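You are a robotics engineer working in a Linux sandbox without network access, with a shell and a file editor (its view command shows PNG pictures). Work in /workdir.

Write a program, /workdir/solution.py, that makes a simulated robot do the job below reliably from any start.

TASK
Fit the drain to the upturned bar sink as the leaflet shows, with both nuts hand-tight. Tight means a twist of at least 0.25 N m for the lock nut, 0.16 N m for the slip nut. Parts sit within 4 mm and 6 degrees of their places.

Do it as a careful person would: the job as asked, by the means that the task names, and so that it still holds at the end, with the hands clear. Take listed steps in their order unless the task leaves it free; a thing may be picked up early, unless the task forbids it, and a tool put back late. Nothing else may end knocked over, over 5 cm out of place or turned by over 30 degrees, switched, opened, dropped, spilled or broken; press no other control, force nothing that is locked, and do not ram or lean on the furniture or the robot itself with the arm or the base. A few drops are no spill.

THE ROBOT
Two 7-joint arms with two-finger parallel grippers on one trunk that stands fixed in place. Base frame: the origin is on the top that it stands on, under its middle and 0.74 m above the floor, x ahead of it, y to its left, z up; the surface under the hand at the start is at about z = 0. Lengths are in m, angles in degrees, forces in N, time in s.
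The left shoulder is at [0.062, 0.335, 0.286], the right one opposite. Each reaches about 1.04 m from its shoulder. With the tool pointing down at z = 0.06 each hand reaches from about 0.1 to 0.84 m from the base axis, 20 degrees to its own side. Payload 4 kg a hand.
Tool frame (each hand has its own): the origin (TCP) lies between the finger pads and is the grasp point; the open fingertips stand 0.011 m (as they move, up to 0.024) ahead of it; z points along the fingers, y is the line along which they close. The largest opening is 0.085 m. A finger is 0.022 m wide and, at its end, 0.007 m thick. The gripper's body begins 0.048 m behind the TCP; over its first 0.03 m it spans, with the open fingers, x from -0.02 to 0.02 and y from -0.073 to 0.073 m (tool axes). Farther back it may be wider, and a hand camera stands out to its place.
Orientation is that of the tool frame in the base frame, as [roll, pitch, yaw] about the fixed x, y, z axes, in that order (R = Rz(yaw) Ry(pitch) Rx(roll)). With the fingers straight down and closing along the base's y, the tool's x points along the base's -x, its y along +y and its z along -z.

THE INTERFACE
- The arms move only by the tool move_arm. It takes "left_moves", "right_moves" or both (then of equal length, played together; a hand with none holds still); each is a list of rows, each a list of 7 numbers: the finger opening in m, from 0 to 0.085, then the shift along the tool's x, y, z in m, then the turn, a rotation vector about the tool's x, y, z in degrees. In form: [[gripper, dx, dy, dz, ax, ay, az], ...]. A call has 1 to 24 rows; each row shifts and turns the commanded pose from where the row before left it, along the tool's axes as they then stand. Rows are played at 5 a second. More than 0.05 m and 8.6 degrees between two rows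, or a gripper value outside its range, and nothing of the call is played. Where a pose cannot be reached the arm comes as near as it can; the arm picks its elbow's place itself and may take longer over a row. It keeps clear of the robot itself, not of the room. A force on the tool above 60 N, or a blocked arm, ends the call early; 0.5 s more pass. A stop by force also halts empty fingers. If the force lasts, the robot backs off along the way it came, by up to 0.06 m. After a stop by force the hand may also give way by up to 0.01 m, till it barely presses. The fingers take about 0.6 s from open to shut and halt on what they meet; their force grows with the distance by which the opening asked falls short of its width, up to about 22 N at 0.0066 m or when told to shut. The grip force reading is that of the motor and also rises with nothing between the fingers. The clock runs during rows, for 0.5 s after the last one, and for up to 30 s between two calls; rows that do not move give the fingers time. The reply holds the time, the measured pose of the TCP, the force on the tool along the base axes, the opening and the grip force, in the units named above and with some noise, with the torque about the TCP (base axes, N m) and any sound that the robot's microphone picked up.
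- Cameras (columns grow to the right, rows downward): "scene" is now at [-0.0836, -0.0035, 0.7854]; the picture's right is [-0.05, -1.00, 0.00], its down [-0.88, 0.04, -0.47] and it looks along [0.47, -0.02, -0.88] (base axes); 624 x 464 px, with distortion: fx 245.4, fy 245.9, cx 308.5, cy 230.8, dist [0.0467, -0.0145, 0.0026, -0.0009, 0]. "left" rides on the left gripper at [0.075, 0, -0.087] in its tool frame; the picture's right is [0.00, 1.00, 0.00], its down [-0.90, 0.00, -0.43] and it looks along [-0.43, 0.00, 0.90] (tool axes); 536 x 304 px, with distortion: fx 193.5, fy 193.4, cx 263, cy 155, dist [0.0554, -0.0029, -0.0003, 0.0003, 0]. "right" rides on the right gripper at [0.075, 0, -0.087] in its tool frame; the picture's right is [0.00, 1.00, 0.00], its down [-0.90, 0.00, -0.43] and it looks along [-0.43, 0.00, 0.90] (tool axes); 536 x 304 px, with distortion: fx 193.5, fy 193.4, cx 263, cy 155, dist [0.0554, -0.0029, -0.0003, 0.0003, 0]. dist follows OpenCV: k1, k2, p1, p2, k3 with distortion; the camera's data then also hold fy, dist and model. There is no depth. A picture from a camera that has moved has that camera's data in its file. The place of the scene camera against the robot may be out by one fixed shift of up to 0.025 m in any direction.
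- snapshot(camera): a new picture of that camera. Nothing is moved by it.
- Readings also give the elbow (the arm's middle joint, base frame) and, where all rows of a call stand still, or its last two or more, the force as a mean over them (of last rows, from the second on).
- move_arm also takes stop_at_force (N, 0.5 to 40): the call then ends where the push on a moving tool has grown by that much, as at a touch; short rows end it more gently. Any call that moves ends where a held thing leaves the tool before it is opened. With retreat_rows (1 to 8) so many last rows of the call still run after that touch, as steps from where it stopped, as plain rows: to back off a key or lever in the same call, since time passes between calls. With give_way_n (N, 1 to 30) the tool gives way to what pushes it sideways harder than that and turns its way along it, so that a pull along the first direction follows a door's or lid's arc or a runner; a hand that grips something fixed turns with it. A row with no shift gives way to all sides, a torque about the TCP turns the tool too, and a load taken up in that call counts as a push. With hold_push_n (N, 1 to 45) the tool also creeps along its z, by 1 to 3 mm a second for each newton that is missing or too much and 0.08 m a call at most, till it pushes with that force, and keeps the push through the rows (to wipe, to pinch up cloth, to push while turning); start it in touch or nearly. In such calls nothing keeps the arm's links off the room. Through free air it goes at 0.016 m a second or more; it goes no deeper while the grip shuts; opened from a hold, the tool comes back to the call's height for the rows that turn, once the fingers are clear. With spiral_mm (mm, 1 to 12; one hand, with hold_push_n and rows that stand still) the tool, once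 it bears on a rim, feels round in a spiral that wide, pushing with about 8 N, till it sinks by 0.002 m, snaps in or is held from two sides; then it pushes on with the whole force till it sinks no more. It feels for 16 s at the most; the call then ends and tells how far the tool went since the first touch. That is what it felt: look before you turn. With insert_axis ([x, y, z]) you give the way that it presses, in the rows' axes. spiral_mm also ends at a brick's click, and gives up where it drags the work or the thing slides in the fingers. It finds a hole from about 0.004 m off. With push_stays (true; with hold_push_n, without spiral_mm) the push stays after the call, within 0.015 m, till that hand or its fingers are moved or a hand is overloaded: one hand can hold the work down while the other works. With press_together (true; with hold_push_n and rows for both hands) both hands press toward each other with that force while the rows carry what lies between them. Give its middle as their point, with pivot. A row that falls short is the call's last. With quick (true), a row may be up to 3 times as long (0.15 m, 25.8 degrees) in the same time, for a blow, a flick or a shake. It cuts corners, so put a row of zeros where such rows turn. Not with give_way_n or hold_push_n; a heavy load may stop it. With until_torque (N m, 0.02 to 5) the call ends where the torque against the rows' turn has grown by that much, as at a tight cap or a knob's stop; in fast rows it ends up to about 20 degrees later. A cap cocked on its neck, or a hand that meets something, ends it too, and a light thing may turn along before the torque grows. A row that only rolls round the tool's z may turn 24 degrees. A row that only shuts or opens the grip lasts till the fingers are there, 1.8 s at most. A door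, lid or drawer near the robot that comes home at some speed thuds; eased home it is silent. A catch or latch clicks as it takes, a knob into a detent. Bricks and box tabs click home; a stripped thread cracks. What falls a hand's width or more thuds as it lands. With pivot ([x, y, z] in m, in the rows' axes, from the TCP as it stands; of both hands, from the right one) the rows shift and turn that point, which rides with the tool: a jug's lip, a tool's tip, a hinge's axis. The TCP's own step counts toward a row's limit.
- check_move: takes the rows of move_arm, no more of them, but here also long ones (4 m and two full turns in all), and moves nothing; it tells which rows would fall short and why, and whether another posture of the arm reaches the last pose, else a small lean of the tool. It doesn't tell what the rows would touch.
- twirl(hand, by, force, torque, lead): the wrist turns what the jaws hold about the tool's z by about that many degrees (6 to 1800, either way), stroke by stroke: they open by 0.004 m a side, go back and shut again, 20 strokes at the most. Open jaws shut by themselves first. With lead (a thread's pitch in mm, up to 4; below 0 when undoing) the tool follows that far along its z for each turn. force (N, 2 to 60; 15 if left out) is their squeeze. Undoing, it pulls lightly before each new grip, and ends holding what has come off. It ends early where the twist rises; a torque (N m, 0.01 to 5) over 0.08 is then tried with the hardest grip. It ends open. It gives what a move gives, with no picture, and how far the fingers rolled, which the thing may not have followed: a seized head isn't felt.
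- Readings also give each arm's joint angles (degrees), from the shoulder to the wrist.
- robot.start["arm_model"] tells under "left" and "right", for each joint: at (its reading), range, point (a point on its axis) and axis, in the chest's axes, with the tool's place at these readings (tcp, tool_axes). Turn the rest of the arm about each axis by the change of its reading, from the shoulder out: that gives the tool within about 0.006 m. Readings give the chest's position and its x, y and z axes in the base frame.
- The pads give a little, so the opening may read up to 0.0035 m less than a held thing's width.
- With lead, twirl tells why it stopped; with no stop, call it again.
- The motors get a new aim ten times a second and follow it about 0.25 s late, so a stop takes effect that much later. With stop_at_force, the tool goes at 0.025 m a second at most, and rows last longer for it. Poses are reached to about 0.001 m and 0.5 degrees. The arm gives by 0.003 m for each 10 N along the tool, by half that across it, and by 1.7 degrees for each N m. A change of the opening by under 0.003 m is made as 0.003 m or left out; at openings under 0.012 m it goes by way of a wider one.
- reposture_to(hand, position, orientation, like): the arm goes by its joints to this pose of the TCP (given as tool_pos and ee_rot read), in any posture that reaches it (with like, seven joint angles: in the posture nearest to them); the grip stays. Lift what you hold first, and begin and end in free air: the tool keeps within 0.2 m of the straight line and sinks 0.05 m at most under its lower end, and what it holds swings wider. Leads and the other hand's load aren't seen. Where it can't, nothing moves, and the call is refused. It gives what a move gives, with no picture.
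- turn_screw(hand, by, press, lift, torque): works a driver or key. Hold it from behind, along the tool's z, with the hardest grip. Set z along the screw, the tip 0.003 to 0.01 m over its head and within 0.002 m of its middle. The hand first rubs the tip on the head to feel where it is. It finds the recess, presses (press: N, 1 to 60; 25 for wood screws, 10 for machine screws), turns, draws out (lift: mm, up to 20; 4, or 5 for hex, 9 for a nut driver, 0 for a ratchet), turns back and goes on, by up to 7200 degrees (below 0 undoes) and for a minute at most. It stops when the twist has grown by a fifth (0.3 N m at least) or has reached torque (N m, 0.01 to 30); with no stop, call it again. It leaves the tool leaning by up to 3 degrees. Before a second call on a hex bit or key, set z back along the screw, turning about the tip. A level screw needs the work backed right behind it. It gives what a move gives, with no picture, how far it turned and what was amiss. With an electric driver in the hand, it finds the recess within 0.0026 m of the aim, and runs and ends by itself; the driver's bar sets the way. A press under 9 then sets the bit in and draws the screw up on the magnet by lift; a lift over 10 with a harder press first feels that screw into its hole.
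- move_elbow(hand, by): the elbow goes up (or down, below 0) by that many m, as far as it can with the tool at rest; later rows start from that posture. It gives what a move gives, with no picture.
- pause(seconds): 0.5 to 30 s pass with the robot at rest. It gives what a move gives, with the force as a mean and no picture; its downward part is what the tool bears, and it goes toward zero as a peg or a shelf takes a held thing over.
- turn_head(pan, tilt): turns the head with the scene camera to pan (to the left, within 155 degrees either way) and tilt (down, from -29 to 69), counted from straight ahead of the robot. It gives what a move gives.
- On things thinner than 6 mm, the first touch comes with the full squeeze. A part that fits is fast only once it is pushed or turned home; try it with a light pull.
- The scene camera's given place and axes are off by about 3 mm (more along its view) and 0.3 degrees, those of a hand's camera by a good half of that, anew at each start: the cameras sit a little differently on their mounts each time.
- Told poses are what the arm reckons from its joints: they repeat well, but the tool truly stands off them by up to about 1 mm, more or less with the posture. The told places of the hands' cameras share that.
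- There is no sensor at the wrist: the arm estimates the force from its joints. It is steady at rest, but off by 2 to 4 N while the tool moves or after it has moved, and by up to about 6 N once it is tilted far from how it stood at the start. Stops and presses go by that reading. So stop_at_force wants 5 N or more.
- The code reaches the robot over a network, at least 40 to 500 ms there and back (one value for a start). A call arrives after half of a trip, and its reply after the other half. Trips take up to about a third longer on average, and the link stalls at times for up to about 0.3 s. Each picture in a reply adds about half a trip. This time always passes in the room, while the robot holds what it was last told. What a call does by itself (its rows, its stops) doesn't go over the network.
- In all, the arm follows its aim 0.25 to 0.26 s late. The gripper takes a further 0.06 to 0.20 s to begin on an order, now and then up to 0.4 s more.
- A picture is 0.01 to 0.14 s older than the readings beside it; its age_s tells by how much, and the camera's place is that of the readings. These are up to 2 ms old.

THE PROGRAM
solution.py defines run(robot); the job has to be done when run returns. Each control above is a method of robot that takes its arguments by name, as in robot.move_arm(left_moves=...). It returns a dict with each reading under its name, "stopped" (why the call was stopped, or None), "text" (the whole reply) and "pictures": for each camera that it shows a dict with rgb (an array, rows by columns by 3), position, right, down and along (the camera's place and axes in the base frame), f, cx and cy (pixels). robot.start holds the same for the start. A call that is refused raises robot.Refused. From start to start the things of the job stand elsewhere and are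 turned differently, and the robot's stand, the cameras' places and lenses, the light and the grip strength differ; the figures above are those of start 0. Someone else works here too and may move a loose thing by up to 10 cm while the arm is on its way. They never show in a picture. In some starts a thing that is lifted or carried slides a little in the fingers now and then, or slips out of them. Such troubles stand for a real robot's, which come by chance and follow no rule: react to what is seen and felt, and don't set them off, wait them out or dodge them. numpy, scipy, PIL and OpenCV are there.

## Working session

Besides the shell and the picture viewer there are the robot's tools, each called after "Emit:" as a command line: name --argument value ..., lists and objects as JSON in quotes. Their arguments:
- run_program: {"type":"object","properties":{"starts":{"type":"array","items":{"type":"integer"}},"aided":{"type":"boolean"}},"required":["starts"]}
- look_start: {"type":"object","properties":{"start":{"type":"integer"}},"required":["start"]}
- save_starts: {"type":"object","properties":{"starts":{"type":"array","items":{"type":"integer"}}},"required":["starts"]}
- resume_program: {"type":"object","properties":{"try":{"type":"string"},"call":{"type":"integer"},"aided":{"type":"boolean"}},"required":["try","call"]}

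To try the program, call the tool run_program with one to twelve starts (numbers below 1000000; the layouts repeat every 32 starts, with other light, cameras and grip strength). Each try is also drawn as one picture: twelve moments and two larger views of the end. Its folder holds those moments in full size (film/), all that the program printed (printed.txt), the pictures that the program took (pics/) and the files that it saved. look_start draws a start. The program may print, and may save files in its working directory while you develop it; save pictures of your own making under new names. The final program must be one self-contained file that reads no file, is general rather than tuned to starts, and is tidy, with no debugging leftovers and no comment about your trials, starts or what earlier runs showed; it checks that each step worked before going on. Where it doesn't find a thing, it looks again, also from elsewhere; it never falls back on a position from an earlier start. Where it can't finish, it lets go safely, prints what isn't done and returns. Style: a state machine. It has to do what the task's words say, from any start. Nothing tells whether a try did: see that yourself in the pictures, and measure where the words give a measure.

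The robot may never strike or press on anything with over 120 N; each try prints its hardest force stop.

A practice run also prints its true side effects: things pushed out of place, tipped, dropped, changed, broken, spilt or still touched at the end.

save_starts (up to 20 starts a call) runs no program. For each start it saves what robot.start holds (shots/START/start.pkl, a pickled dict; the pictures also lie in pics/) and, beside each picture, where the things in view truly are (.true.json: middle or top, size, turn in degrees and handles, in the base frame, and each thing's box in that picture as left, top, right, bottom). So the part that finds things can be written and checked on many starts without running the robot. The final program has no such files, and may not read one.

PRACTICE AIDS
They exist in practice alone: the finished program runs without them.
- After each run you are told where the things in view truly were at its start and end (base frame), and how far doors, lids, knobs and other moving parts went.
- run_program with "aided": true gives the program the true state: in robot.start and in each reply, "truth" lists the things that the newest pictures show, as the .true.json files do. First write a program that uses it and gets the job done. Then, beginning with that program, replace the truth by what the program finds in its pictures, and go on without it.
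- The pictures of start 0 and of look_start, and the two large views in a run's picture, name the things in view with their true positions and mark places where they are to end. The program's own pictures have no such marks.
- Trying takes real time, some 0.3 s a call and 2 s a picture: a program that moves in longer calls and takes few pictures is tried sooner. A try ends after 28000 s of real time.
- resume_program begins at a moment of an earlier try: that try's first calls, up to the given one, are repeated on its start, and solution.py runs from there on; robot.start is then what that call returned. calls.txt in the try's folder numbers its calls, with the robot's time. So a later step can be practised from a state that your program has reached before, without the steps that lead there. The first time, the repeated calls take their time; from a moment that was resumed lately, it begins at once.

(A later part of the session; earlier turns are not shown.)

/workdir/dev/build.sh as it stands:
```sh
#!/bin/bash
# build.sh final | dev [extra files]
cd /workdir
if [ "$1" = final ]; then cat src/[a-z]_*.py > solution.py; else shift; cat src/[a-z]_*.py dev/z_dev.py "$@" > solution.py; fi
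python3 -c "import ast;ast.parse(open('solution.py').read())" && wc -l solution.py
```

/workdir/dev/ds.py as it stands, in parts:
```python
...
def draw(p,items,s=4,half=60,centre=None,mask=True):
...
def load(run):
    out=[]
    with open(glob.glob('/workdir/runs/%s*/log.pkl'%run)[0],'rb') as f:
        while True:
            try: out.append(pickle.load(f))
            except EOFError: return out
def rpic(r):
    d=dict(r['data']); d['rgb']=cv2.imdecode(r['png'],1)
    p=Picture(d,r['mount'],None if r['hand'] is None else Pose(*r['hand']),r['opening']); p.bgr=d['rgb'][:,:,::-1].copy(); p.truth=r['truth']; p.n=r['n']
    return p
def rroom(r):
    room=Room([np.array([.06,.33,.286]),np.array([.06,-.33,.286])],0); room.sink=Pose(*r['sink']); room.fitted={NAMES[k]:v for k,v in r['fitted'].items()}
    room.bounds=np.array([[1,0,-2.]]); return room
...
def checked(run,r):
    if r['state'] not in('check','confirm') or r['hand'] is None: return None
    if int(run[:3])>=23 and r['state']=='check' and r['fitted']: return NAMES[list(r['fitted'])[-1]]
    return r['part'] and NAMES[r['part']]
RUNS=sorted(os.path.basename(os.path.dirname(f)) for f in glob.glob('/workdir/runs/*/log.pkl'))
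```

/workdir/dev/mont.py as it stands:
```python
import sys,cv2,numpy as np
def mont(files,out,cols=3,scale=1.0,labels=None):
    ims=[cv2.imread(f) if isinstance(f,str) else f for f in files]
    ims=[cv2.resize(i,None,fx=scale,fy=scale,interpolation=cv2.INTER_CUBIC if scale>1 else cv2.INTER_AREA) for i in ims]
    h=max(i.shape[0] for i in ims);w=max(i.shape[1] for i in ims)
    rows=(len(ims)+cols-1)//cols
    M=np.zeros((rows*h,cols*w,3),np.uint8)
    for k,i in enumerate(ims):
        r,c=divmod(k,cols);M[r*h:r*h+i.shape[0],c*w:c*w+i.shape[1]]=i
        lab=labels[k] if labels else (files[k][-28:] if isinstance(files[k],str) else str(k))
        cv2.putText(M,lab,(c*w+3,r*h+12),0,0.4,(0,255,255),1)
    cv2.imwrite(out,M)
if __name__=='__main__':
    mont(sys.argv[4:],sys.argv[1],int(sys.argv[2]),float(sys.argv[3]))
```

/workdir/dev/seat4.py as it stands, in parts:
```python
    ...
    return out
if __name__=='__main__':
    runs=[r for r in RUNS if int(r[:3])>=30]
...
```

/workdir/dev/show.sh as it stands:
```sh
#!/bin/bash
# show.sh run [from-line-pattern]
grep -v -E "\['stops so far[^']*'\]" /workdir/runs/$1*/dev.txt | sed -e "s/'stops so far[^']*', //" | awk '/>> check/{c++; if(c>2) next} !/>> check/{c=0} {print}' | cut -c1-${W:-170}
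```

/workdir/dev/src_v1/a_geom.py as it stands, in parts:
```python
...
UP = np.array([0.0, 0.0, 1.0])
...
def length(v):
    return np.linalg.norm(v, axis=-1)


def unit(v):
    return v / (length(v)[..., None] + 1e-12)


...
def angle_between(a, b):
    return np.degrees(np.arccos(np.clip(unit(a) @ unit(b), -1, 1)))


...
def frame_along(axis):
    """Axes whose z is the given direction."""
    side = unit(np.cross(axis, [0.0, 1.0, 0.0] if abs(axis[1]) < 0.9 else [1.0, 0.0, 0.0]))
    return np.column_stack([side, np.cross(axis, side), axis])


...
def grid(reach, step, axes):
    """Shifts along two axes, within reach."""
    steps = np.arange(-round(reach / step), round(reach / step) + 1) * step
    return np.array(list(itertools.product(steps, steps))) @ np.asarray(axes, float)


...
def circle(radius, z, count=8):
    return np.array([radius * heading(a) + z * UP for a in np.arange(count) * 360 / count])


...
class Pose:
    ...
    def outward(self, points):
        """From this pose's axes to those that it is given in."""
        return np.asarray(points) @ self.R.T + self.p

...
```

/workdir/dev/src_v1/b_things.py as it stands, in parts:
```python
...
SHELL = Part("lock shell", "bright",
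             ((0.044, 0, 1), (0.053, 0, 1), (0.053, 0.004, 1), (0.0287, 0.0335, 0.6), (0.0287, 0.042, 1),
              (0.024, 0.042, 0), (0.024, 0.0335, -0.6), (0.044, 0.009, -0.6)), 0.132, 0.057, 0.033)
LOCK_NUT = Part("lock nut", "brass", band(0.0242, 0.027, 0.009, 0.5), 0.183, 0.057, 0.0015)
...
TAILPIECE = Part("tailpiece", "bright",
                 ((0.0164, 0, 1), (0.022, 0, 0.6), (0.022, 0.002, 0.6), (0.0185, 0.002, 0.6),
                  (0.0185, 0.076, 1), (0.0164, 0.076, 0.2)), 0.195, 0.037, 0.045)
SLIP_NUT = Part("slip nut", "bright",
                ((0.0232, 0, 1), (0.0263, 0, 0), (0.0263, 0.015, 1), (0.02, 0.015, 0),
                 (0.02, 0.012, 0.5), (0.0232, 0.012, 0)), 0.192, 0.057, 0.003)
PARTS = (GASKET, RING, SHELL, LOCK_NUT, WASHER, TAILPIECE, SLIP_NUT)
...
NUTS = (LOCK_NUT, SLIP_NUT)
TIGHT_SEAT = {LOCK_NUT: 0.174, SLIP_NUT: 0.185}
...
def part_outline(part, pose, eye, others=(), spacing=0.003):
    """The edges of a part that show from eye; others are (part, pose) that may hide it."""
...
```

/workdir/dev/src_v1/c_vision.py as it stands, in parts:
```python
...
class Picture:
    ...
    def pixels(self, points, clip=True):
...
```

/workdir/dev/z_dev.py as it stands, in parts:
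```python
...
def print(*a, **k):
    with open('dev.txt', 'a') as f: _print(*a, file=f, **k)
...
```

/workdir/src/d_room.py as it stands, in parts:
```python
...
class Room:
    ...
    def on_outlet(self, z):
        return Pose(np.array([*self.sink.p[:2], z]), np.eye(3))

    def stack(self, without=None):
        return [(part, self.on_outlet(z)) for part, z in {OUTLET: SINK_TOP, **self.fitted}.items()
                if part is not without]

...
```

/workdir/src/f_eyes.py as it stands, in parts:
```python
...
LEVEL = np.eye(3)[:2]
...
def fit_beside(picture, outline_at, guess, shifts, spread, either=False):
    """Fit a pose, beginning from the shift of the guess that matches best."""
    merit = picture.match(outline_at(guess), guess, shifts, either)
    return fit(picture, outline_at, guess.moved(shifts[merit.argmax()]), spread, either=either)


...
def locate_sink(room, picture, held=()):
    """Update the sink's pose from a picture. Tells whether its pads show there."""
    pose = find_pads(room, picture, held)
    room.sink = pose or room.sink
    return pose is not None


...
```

```bash
cd /workdir && dev/build.sh final; W=200 dev/show.sh 102_start12 | awk '/== (find|pick) \[lock shell\]/{f=1} f' | head -130
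```

```text
2164 solution.py
== find [lock shell] call 110 t=168
    113 right travel [ 0.318 -0.273  0.175] yaw 90 lean 0 q [20, 5, 8, 129, -1, 46, 78]
    114 best_match lock shell e3 0.90 at [321.7, -310.3, 0.0] tilt 0 err [0.7, 0.7, 0.0] (true tilt 0)
== fetch [lock shell] call 114 t=173
== pick [lock shell] call 114 t=173
    117 right travel [ 0.338 -0.294  0.127] yaw 45 lean -16 q [30, 23, 18, 121, 2, 51, 31]
    118 again 0.89 at [321.6, -310.8, -0.0] tilt 0 err [0.6, 0.2, -0.0] (true tilt 0)
    121 right feel_toward False left [-0.1, 0.1, -0.0] F [0.8, 0.1, 0.5]
    123 again 0.10 at [320.8, -310.0, -0.0] tilt 0 err [-29.2, 44.0, -0.0] (true tilt 0)
    123 best_match lock shell W e3 0.94 at [349.5, -354.0, -0.9] tilt 1 err [-0.3, 0.3, -0.9] (true tilt 0)
== pick [lock shell] call 124 t=192
    128 right travel [ 0.363 -0.356  0.127] yaw -15 lean -8 q [-5, 21, 1, 120, -1, 47, -9]
    129 again 0.95 at [350.1, -352.9, 0.4] tilt 1 err [0.3, 1.4, 0.4] (true tilt 0)
    131 right feel_toward False left [0.2, -0.1, 0.1] F [0.2, 0.0, -0.1]
    133 again 0.86 at [350.4, -353.2, 0.4] tilt 1 err [0.7, 1.0, 0.4] (true tilt 0)
    134 right grasp opening 0.0576 force 38.7 held [5.0, 0.0, 53.8] slant -8
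== carry [lock shell] call 136 t=209
     >> 138 move_arm ['stopped in row 1 (right hand): the held thing left the tool; the commanded pose is now the measured one']
Setback: the lock shell slipped out of the jaws.
== recover [lock shell] call 138 t=210
== find [lock shell] call 141 t=213
    144 right travel [ 0.399 -0.365  0.175] yaw -15 lean 0 q [-6, 14, 1, 117, -1, 48, -8]
    145 best_match lock shell e3 0.91 at [361.3, -338.8, 0.0] tilt 0 err [0.3, 1.2, 0.0] (true tilt 0)
== fetch [lock shell] call 145 t=216
== pick [lock shell] call 145 t=216
    148 right travel [ 0.374 -0.342  0.128] yaw -15 lean -8 q [-4, 22, 0, 118, -2, 48, -9]
    149 again 0.94 at [361.1, -338.6, -0.0] tilt 0 err [0.1, 1.4, -0.0] (true tilt 0)
    151 right feel_toward False left [-0.4, 0.5, -0.3] F [0.0, -0.5, -0.2]
    153 again 0.92 at [361.2, -338.6, -0.0] tilt 0 err [0.2, 1.4, -0.0] (true tilt 0)
    154 right grasp opening 0.0573 force 39.1 held [4.7, 0.0, 54.3] slant -8
== carry [lock shell] call 156 t=233
    160 right travel [ 0.364 -0.031  0.272] yaw -15 lean -8 q [33, 22, -9, 87, -3, 76, -56]
== lower [lock shell] call 160 t=239
    161 fit_held kept at [360.8, -30.4, 218.6] tilt 0 err [-0.2, -0.4, -0.4] (true tilt 0)
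    161 locate_sink True [360.2, -29.5] yaw 90.0 err [0.2, 0.5]
    164 right feel_toward False left [0.2, 0.8, -3.7] F [0.6, -1.9, 4.1] foot 0.1317
== check [lock shell] call 166 t=251
    169 right travel [ 0.401 -0.041  0.237] yaw -15 lean -12 q [28, 28, -9, 84, -5, 76, -50]
    170 locate_sink True [360.2, -29.6] yaw 90.1 err [0.2, 0.4]
    170 fit_seated lock shell [0.0, 0.0, 0.0] tilt 0 true [0.36, -0.03, 0.153] [0.132, 0.174] tilt 0 yaw 178.0
== find [lock nut] call 170 t=254
    179 right travel [ 0.06 -0.66  0.38] yaw -90 lean 0 q [-85, 2, 6, 91, 0, 87, 1]
    188 left travel [ 0.203 -0.285  0.179] yaw -105 lean 25 q [66, 37, -6, 84, -16, 39, 46]
    189 best_match lock nut e3 0.92 at [194.9, -312.5, -0.0] tilt 0 err [-0.1, 0.5, -0.5] (true tilt 0)
== fetch [lock nut] call 189 t=296
== pick [lock nut] call 189 t=296
    193 left travel [ 0.195 -0.312  0.096] yaw -30 lean -0 q [78, 58, 0, 50, 0, 72, -48]
    194 again 0.88 at [194.0, -312.3, 0.0] tilt 0 err [-1.0, 0.7, -0.5] (true tilt 0)
    197 left feel_toward False left [-0.3, 0.8, -0.2] F [0.0, -0.9, 2.5]
    200 again 0.79 at [194.2, -312.4, -0.0] tilt 0 err [-0.8, 0.6, -0.5] (true tilt 0)
    201 left grasp opening 0.0573 force 38.5 held [0.2, 0.0, 21.2] slant 0
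== carry [lock nut] call 203 t=316
   ## DROP lock nut from [ 0.361 -0.028  0.278]
Setback: the lock nut slipped out of the jaws.
== recover [lock nut] call 206 t=324
== check [lock nut] call 208 t=326
    211 left travel [ 0.397 -0.051  0.288] yaw -30 lean -12 q [46, 38, -1, 57, -2, 97, -17]
    212 locate_sink True [360.1, -30.7] yaw 89.9 err [0.1, -0.7]
    212 fit_seated lock nut [0.0, 0.0, 0.0] tilt 0 true [0.364, -0.025, 0.191] [0.169, 0.212] tilt 28 yaw -103.0
== tighten_lock_nut [lock nut] call 212 t=329
    215 left travel [ 0.36  -0.031  0.245] yaw -45 lean 0 q [47, 25, -5, 86, 2, 70, -7]
    216 locate_sink True [359.8, -30.2] yaw 89.9 err [-0.2, -0.2]
    218 left feel_toward False left [0.5, -0.0, 0.1] F [0.6, 0.6, 3.5]
     >> 219 twirl ['fingers rolled: 0.0', 'strokes: 1', 'stopped: the grip shut on nothing']
Setback: the nut could not be turned: the grip shut on nothing.
== recover [lock nut] call 220 t=354
== check [lock nut] call 222 t=357
    225 left travel [ 0.36  -0.073  0.288] yaw -90 lean -12 q [50, 36, -14, 62, 13, 94, 27]
    226 locate_sink True [359.8, -30.0] yaw 89.8 err [-0.2, -0.0]
    226 fit_seated lock nut [0.0, 0.0, 0.0] tilt 0 true [0.362, -0.029, 0.189] [0.169, 0.209] tilt 23 yaw -107.0
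== tighten_lock_nut [lock nut] call 226 t=360
    229 left travel [ 0.36  -0.03   0.245] yaw -45 lean 0 q [46, 25, -6, 87, 3, 69, -8]
    230 locate_sink True [359.7, -30.2] yaw 89.8 err [-0.3, -0.2]
    232 left feel_toward False left [0.0, -0.2, 0.4] F [0.7, -0.5, 1.7]
     >> 233 twirl ['fingers rolled: 10.0', 'strokes: 2', 'stopped: the twist at the wrist rose to the torque asked for']
    235 locate_sink True [359.9, -29.7] yaw 89.1 err [-0.1, 0.3]
    237 left feel_toward False left [-0.0, 0.3, 0.2] F [0.7, -1.4, 1.8]
     >> 238 twirl ['fingers rolled: 0.0', 'strokes: 2', 'stopped: the twist at the wrist rose to the torque asked for']
    240 locate_sink True [359.7, -29.7] yaw 89.1 err [-0.3, 0.3]
    242 left feel_toward False left [-0.4, 0.1, -0.7] F [-0.1, -0.6, 1.4]
     >> 243 twirl ['fingers rolled: 10.0', 'strokes: 2', 'stopped: the twist at the wrist rose to the torque asked for']
    245 locate_sink True [360.3, -29.1] yaw 88.3 err [0.3, -0.1]
    247 left feel_toward False left [-0.0, -0.4, -0.3] F [0.8, 0.5, 1.0]
     >> 248 twirl ['fingers rolled: 1.0', 'strokes: 2', 'stopped: the twist at the wrist rose to the torque asked for']
    250 locate_sink True [360.2, -29.4] yaw 88.2 err [0.2, -0.4]
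    252 left feel_toward False left [-0.0, 0.3, -0.2] F [0.6, -0.8, 2.2]
     >> 253 twirl ['fingers rolled: 0.0', 'strokes: 2', 'stopped: the twist at the wrist rose to the torque asked for']
    255 locate_sink True [360.2, -29.4] yaw 88.2 err [0.2, -0.4]
    257 left feel_toward False left [0.1, 0.4, -0.6] F [-0.8, -1.0, 0.7]
     >> 258 twirl ['fingers rolled: 12.0', 'strokes: 2', 'stopped: the twist at the wrist rose to the torque asked for']
    260 locate_sink True [360.2, -28.8] yaw 88.0 err [-0.8, 0.2]
    262 left feel_toward False left [0.1, -0.2, -0.5] F [0.2, -0.7, 0.6]
     >> 263 twirl ['fingers rolled: 14.0', 'strokes: 2', 'stopped: the twist at the wrist rose to the torque asked for']
    265 locate_sink True [360.6, -28.7] yaw 87.4 err [-0.4, 0.3]
    267 left feel_toward False left [0.3, -0.8, 0.4] F [-0.2, -1.0, 1.3]
     >> 268 twirl ['fingers rolled: 0.0', 'strokes: 2', 'stopped: the twist at the wrist rose to the torque asked for']
Setback: the lock nut does not come tight.
== recover [lock nut] call 269 t=495
== check [lock nut] call 271 t=498
    274 left travel [ 0.397 -0.05   0.288] yaw -30 lean -12 q [44, 38, -5, 58, -1, 96, -18]
    275 locate_sink True [361.0, -29.0] yaw 87.3 err [-0.0, -0.0]
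    275 fit_seated lock nut [0.0, 0.0, 0.0] tilt 0 true [0.364, -0.026, 0.19] [0.169, 0.212] tilt 26 yaw -105.0
== tighten_lock_nut [lock nut] call 275 t=501
    278 left travel [ 0.361 -0.029  0.245] yaw -45 lean 0 q [44, 25, -8, 86, 4, 69, -8]
    279 locate_sink True [360.8, -29.1] yaw 87.4 err [-0.2, -0.1]
    281 left feel_toward False left [0.1, 0.4, 0.1] F [-0.7, 0.7, 0.4]
     >> 282 twirl ['fingers rolled: 0.0', 'strokes: 2', 'stopped: the twist at the wrist rose to the torque asked for']
    284 locate_sink True [360.8, -28.8] yaw 87.3 err [-0.2, 0.2]
    286 left feel_toward False left [-0.3, -0.1, -0.3] F [-0.4, -0.7, 2.7]
     >> 287 twirl ['fingers rolled: 31.0', 'strokes: 2', 'stopped: the twist at the wrist rose to the torque asked for']
    289 locate_sink True [360.7, -28.5] yaw 86.1 err [-0.3, -0.5]
    291 left feel_toward False left [0.1, -0.3, 0.0] F [0.3, 1.1, 1.2]
     >> 292 twirl ['fingers rolled: 0.0', 'strokes: 1', 'stopped: the grip shut on nothing']
Setback: the nut could not be turned: the grip shut on nothing.
== recover [lock nut] call 293 t=560
== check [lock nut] call 295 t=562
    298 left travel [ 0.361 -0.071  0.288] yaw -90 lean -12 q [49, 36, -18, 62, 16, 94, 25]
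    299 locate_sink True [361.0, -28.4] yaw 86.1 err [-0.0, -0.4]
    299 fit_seated lock nut [0.0, 0.0, 0.0] tilt 0 true [0.363, -0.027, 0.189] [0.169, 0.21] tilt 24 yaw -106.0
== tighten_lock_nut [lock nut] call 299 t=566
    302 left travel [ 0.361 -0.028  0.245] yaw -45 lean 0 q [43, 25, -10, 86, 5, 69, -9]
    303 locate_sink True [361.0, -28.7] yaw 86.1 err [-0.0, -0.7]
    305 left feel_toward False left [0.3, -0.2, 0.4] F [-0.5, -0.5, 2.0]
     >> 306 twirl ['fingers rolled: 1.0', 'strokes: 2', 'stopped: the twist at the wrist rose to the torque asked for']
    308 locate_sink True [361.5, -28.3] yaw 84.8 err [0.5, -0.3]
    310 left feel_toward False left [0.3, -0.0, -0.2] F [-0.6, -1.9, 1.3]
     >> 311 twirl ['fingers rolled: 1.0', 'strokes: 2', 'stopped: the twist at the wrist rose to the torque asked for']
    313 locate_sink True [361.3, -28.5] yaw 84.7 err [0.3, -0.5]
    315 left feel_toward False left [0.1, 0.2, -0.6] F [0.0, -1.4, 2.0]
     >> 316 twirl ['fingers rolled: 20.0', 'strokes: 2', 'stopped: the twist at the wrist rose to the torque asked for']
```

View /workdir/runs/102_start12/film.png

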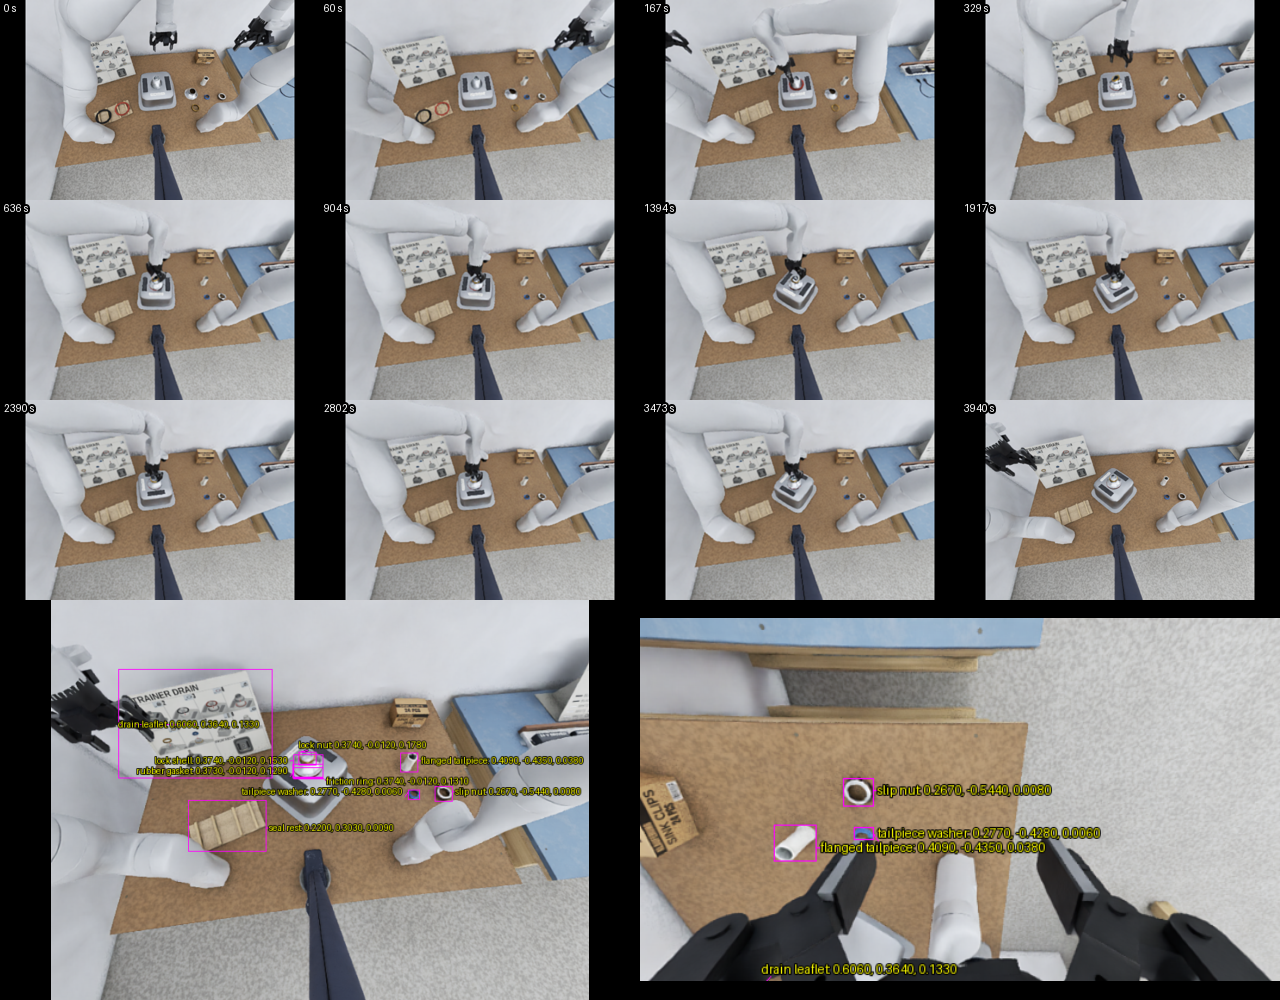

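```bash
cd /workdir && grep -E "fit_seated lock nut|twirl" runs/102_start12/dev.txt | sed -e 's/stopped: the twist at the wrist rose to the torque asked for/TQ/' | cut -c1-130 | awk '/twirl/{match($0,/rolled: [0-9.]+/); printf "%s ", substr($0,RSTART+8,RLENGTH-8); next}{print ""; printf "%s  ", $0}' | cut -c1-220; cd dev; python3 - <<'E'
from ds import *
L=[r for r in load('102_start12') if r['state']=='check' and r['part']=='lock nut']
ims=[]
for r in L[:12]:
    p=rpic(r); room=rroom(r); room.fitted.pop(LOCK_NUT,None); locate_sink(room,p); seat=room.on_outlet(LOCK_NUT.seat)
    im=draw(p,[(part_outline(LOCK_NUT,seat,p.camera.p,room.stack(),0.006),seat)],4,45,p.pixels(seat.p),False)
    t=r['truth']['lock nut']; cv2.putText(im,'%d z%.3f tilt %d'%(r['n'],t['centre'][2],t['tilt']),(4,14),0,0.5,(0,0,255),1); ims.append(im)
while len(ims)%4: ims.append(0*ims[0])
cv2.imwrite('/tmp/a.png',np.vstack([np.hstack(ims[k:k+4]) for k in range(0,len(ims),4)]))
E
```

```text
    212 fit_seated lock nut [0.0, 0.0, 0.0] tilt 0 true [0.364, -0.025, 0.191] [0.169, 0.212] tilt 28 yaw -103.0  0.0 
    226 fit_seated lock nut [0.0, 0.0, 0.0] tilt 0 true [0.362, -0.029, 0.189] [0.169, 0.209] tilt 23 yaw -107.0  10.0 0.0 10.0 1.0 0.0 12.0 14.0 0.0 
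    275 fit_seated lock nut [0.0, 0.0, 0.0] tilt 0 true [0.364, -0.026, 0.19] [0.169, 0.212] tilt 26 yaw -105.0  0.0 31.0 0.0 
    299 fit_seated lock nut [0.0, 0.0, 0.0] tilt 0 true [0.363, -0.027, 0.189] [0.169, 0.21] tilt 24 yaw -106.0  1.0 1.0 20.0 0.0 0.0 69.0 360.0 360.0 
    349 fit_seated lock nut [0.0, 0.0, 0.0] tilt 0 true [0.36, -0.029, 0.185] [0.18, 0.189] tilt 0 yaw -126.0  360.0 360.0 360.0 11.0 1.0 1.0 1.0 1.0 
    400 fit_seated lock nut [0.0, 0.0, 0.0] tilt 0 true [0.36, -0.029, 0.178] [0.174, 0.183] tilt 0 yaw -151.0  1.0 0.0 0.0 1.0 1.0 1.0 1.0 2.0 
    452 fit_seated lock nut [0.0, 0.0, 0.0] tilt 0 true [0.361, -0.029, 0.178] [0.174, 0.183] tilt 0 yaw -154.0  2.0 1.0 1.0 221.0 68.0 70.0 0.0 0.0 
    504 fit_seated lock nut [0.0, 0.0, 0.0] tilt 0 true [0.363, -0.026, 0.178] [0.174, 0.183] tilt 0 yaw -174.0  0.0 0.0 0.0 1.0 1.0 2.0 1.0 1.0 
    554 fit_seated lock nut [0.0, 0.0, 0.0] tilt 0 true [0.363, -0.025, 0.178] [0.174, 0.183] tilt 0 yaw -179.0  1.0 1.0 1.0 1.0 1.0 1.0 1.0 1.0 
    604 fit_seated lock nut [0.0, 0.0, 0.0] tilt 0 true [0.363, -0.024, 0.178] [0.174, 0.183] tilt 0 yaw -180.0  1.0 1.0 1.0 1.0 1.0 1.0 1.0 8.0 
    653 fit_seated lock nut [0.0, 0.0, 0.0] tilt 0 true [0.364, -0.023, 0.178] [0.174, 0.183] tilt 0 yaw 177.0  0.0 10.0 0.0 10.0 221.0 1.0 1.0 1.0 
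    704 fit_seated lock nut [0.0, 0.0, 0.0] tilt 0 true [0.367, -0.021, 0.178] [0.174, 0.183] tilt 0 yaw 159.0  1.0 1.0 1.0 1.0 1.0 1.0 1.0 1.0 
    754 fit_seated lock nut [0.0, 0.0, 0.0] tilt 0 true [0.367, -0.021, 0.178] [0.174, 0.183] tilt 0 yaw 158.0  1.0 1.0 1.0 1.0 1.0 1.0 1.0 211.0 
    805 fit_seated lock nut [0.0, 0.0, 0.0] tilt 0 true [0.367, -0.019, 0.178] [0.174, 0.183] tilt 0 yaw 147.0  20.0 0.0 211.0 1.0 1.0 1.0 1.0 1.0 
    855 fit_seated lock nut [0.0, 0.0, 0.0] tilt 0 true [0.368, -0.018, 0.178] [0.174, 0.183] tilt 0 yaw 135.0  1.0 1.0 1.0 10.0 1.0 1.0 1.0 1.0 
    904 fit_seated lock nut [0.0, 0.0, 0.0] tilt 0 true [0.369, -0.018, 0.178] [0.174, 0.183] tilt 0 yaw 134.0  1.0 10.0 1.0 0.0 1.0 1.0 1.0 1.0 
    955 fit_seated lock nut [0.0, 0.0, 0.0] tilt 0 true [0.369, -0.017, 0.178] [0.174, 0.183] tilt 0 yaw 134.0  1.0 1.0 1.0 1.0 1.0 10.0 1.0 1.0 
    1007 fit_seated lock nut [0.0, 0.0, 0.0] tilt 0 true [0.369, -0.017, 0.178] [0.174, 0.183] tilt 0 yaw 133.0  0.0 1.0 11.0 1.0 11.0 10.0 1.0 0.0 
    1057 fit_seated lock nut [0.0, 0.0, 0.0] tilt 0 true [0.369, -0.016, 0.178] [0.174, 0.183] tilt 0 yaw 131.0  14.0 12.0 10.0 1.0 10.0 1.0 0.0 222.0 
    1107 fit_seated lock nut [0.0, 0.0, 0.0] tilt 0 true [0.369, -0.016, 0.178] [0.174, 0.183] tilt 0 yaw 116.0  1.0 1.0 1.0 1.0 1.0 1.0 1.0 1.0 
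    1156 fit_seated lock nut [0.0, 0.0, 0.0] tilt 0 true [0.37, -0.015, 0.178] [0.174, 0.183] tilt 0 yaw 114.0  1.0 1.0 1.0 1.0 1.0 10.0 211.0 71.0 
    1206 fit_seated lock nut [0.0, 0.0, 0.0] tilt 0 true [0.371, -0.015, 0.178] [0.174, 0.183] tilt 0 yaw 96.0  1.0 1.0 1.0 2.0 1.0 1.0 2.0 1.0 
    1258 fit_seated lock nut [0.0, 0.0, 0.0] tilt 0 true [0.372, -0.014, 0.178] [0.174, 0.183] tilt 0 yaw 93.0  1.0 1.0 1.0 1.0 10.0 1.0 10.0 1.0 
    1308 fit_seated lock nut [0.0, 0.0, 0.0] tilt 0 true [0.373, -0.013, 0.178] [0.174, 0.183] tilt 0 yaw 89.0  1.0 7.0 1.0 1.0 11.0 1.0 10.0 0.0 
    1358 fit_seated lock nut [0.0, 0.0, 0.0] tilt 0 true [0.374, -0.013, 0.178] [0.174, 0.183] tilt 0 yaw 88.0  8.0 1.0 1.0 0.0 11.0 0.0 1.0 0.0 
```

View /tmp/a.png

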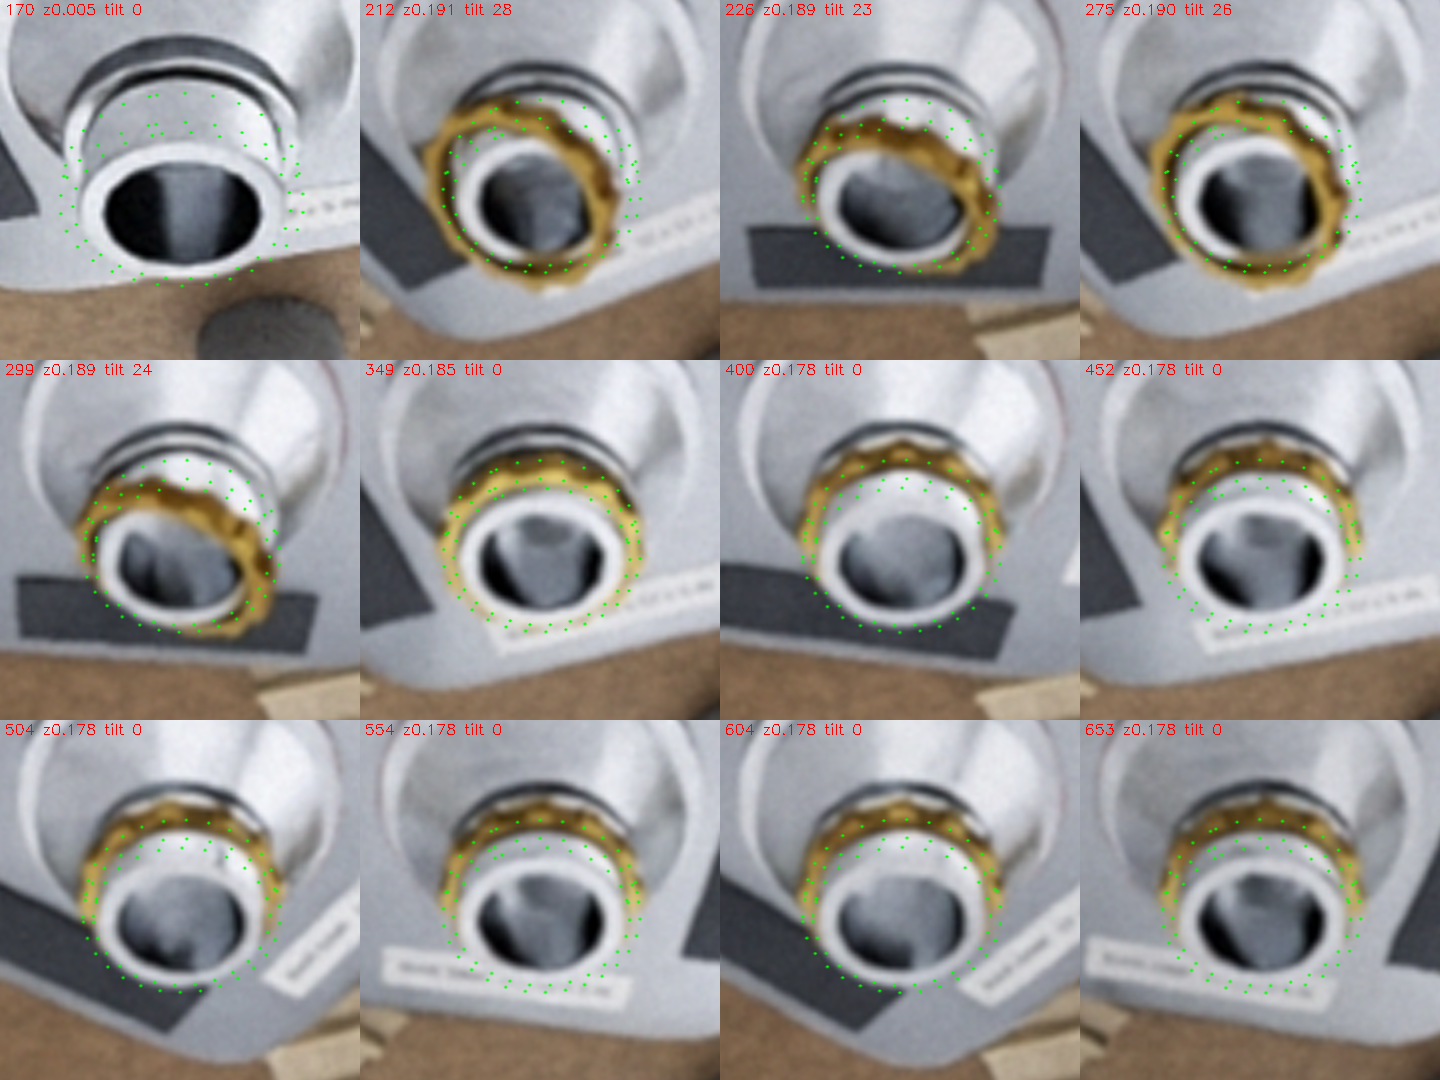

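```bash
cd /workdir/dev && cat > seat5.py <<'E'
from ds import *
from multiprocessing import Pool
def est(room,p,nut):
    others=room.stack(without=nut)
    oa=lambda pose:part_outline(nut,pose,p.camera.p,others,0.002)
    sh=grid(0.0015,0.0005,[p.camera.R[:,0],UP])
    lv=[fit_beside(p,oa,room.on_outlet(z),sh,(4e-4,4e-4,0.001,0,0,0),True) for z in np.linspace(nut.seat,TIGHT_SEAT[nut],4)]
    m,pose=max(lv,key=rating)
    ck=[]
    if nut is LOCK_NUT:
        for axis in unit(np.vstack([circle(0.25,1,8),circle(0.5,1,8)])):
            mid=room.on_outlet(0.189).p+0.01*axis*[1,1,0]
            ck.append(fit_beside(p,oa,Pose(mid-nut.height/2*axis,frame_along(axis)),grid(0.003,0.001,LEVEL),(0.002,0.002,0.002,6,6,0),True))
    return lv[0][0],m,pose,(max(ck,key=rating) if ck else (0,pose))
def one(run):
    out=[]
    try: L=load(run)
    except Exception: return out
    for r in L:
        if r['state']!='check' or r['hand'] is None or not r['truth'] or r['sink'] is None: continue
        part=checked(run,r)
        nut={SHELL:LOCK_NUT,LOCK_NUT:LOCK_NUT,TAILPIECE:SLIP_NUT,SLIP_NUT:SLIP_NUT}.get(part)
        if nut is None: continue
        below=PARTS[PARTS.index(nut)-1]; tb=r['truth'].get(below.name)
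        if not tb or abs(tb['centre'][2]-below.seat-below.height/2)>0.003 or tb['tilt']>5: continue
        t=r['truth'].get(nut.name)
        room=rroom(r); room.fitted.pop(nut,None); room.fitted[below]=below.seat; p=rpic(r)
        if angle_between(p.camera.R[:,2],-UP)<30 or not locate_sink(room,p): continue
        near=bool(t) and length(np.array(t['centre'])[:2]-room.sink.p[:2])<0.03 and t['centre'][2]>0.15
        tilt=near and min(t['tilt'],180-t['tilt'])
        m0,m,pose,(mc,pc)=est(room,p,nut)
        out.append((run,r['n'],nut.name,'absent' if not near else 'square' if tilt<5 else 'cocked',tilt,m0,m,near and (pose.p[2]+nut.height/2-t['centre'][2])*1000,mc,angle_between(pc.axis,UP),near and length(pc.outward(nut.height/2*UP)-t['centre'])*1000,near and t['centre'][2]))
    return out
if __name__=='__main__':
    runs=[r for r in RUNS if int(r[:3])>=23]
    with Pool(os.cpu_count()) as P: R=sum(P.map(one,runs,1),[])
    pickle.dump(R,open('/tmp/seat5.pkl','wb'))
    for nut in NUTS:
        for kind in ('square','absent'):
            X=[r for r in R if r[2]==nut.name and r[3]==kind]; A=np.array([r[5:10] for r in X],float); print(nut.name,kind,len(X))
            for nm,v in (('at seat',A[:,0]),('any z',A[:,1]),('z err',A[:,2]),('cocked',A[:,3]),('c-l',A[:,3]-A[:,1]),('c tilt',A[:,4]),('c-l tilted',(A[:,3]-A[:,1])*(A[:,4]>12))):
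                s=np.sort(v); print('   %-10s'%nm,np.round(s[:5],2),np.round(np.median(s),2),np.round(s[-5:],2))
        for r in R:
            if r[2]==nut.name and r[3]=='cocked': print(r[:2],np.round(r[4:],2))
E
time python3 seat5.py
```

```text
lock nut square 120
   at seat    [0.31 0.44 0.45 0.46 0.47] 0.66 [0.79 0.8  0.8  0.82 0.85]
   any z      [0.61 0.61 0.61 0.61 0.63] 0.73 [0.81 0.81 0.82 0.83 0.85]
   z err      [-10.64  -4.74  -4.24  -4.09  -4.03] -0.68 [3.34 3.37 3.5  3.54 3.96]
   cocked     [0.48 0.49 0.49 0.5  0.5 ] 0.74 [0.86 0.87 0.88 0.88 0.88]
   c-l        [-0.23 -0.21 -0.18 -0.18 -0.17] 0.01 [0.1  0.11 0.11 0.12 0.22]
   c tilt     [2.11 2.35 2.5  2.55 2.67] 7.48 [15.28 15.31 16.15 16.38 21.18]
   c-l tilted [-0.21 -0.18 -0.16 -0.13 -0.13] 0.0 [0.05 0.07 0.08 0.08 0.08]
lock nut absent 112
   at seat    [-0.13 -0.09 -0.06 -0.05 -0.05] 0.06 [0.19 0.2  0.21 0.21 0.23]
   any z      [0.08 0.09 0.09 0.09 0.1 ] 0.19 [0.26 0.27 0.28 0.28 0.31]
   z err      [0. 0. 0. 0. 0.] 0.0 [0. 0. 0. 0. 0.]
   cocked     [0.07 0.11 0.12 0.12 0.13] 0.21 [0.3  0.32 0.32 0.42 0.44]
   c-l        [-0.11 -0.11 -0.1  -0.1  -0.08] 0.02 [0.13 0.14 0.15 0.19 0.24]
   c tilt     [10.67 10.79 10.79 10.83 10.83] 25.09 [31.32 31.34 32.15 32.29 32.55]
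   c-l tilted [-0.11 -0.11 -0.1  -0.1  -0.08] 0.01 [0.13 0.14 0.15 0.19 0.24]
('102_start12', 212) [28.    0.55  0.55 -0.47  0.88 26.47  0.37  0.19]
('102_start12', 226) [23.    0.42  0.53 -8.86  0.71 22.97  2.36  0.19]
('102_start12', 275) [26.    0.58  0.58  0.13  0.9  25.35  1.51  0.19]
('102_start12', 299) [24.    0.43  0.5  -8.88  0.8  24.11  1.44  0.19]
('102_start2', 190) [23.    0.68  0.68  0.49  0.92 22.76  0.72  0.19]
('102_start25', 190) [23.    0.68  0.68  0.49  0.92 22.76  0.72  0.19]
slip nut square 105
   at seat    [0.63 0.64 0.65 0.67 0.68] 0.83 [0.88 0.89 0.9  0.9  0.91]
   any z      [0.64 0.65 0.65 0.69 0.69] 0.84 [0.89 0.9  0.9  0.91 0.91]
   z err      [-4.09 -3.94 -3.74 -3.68 -3.46] -1.83 [-0.84 -0.83 -0.79 -0.69 -0.61]
   cocked     [0. 0. 0. 0. 0.] 0.0 [0. 0. 0. 0. 0.]
   c-l        [-0.91 -0.91 -0.9  -0.9  -0.89] -0.84 [-0.69 -0.69 -0.65 -0.65 -0.64]
   c tilt     [0. 0. 0. 0. 0.] 0.0 [0. 0. 0. 0. 0.]
   c-l tilted [-0. -0. -0. -0. -0.] 0.0 [-0. -0. -0. -0. -0.]
slip nut absent 122
   at seat    [0.19 0.21 0.21 0.22 0.22] 0.38 [0.51 0.51 0.51 0.51 0.51]
   any z      [0.28 0.28 0.28 0.28 0.3 ] 0.39 [0.51 0.51 0.51 0.51 0.53]
   z err      [0. 0. 0. 0. 0.] 0.0 [0. 0. 0. 0. 0.]
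   cocked     [0. 0. 0. 0. 0.] 0.0 [0. 0. 0. 0. 0.]
   c-l        [-0.53 -0.51 -0.51 -0.51 -0.51] -0.39 [-0.3  -0.28 -0.28 -0.28 -0.28]
   c tilt     [0. 0. 0. 0. 0.] 0.0 [0. 0. 0. 0. 0.]
   c-l tilted [-0. -0. -0. -0. -0.] 0.0 [-0. -0. -0. -0. -0.]
('102_start28', 415) [ 52.     0.28   0.34 -63.89   0.     0.    64.28   0.26]
('102_start28', 423) [ 52.     0.28   0.44 -66.66   0.     0.    67.2    0.26]
real	1m10.349s
user	2m12.139s
sys	0m3.960s
```

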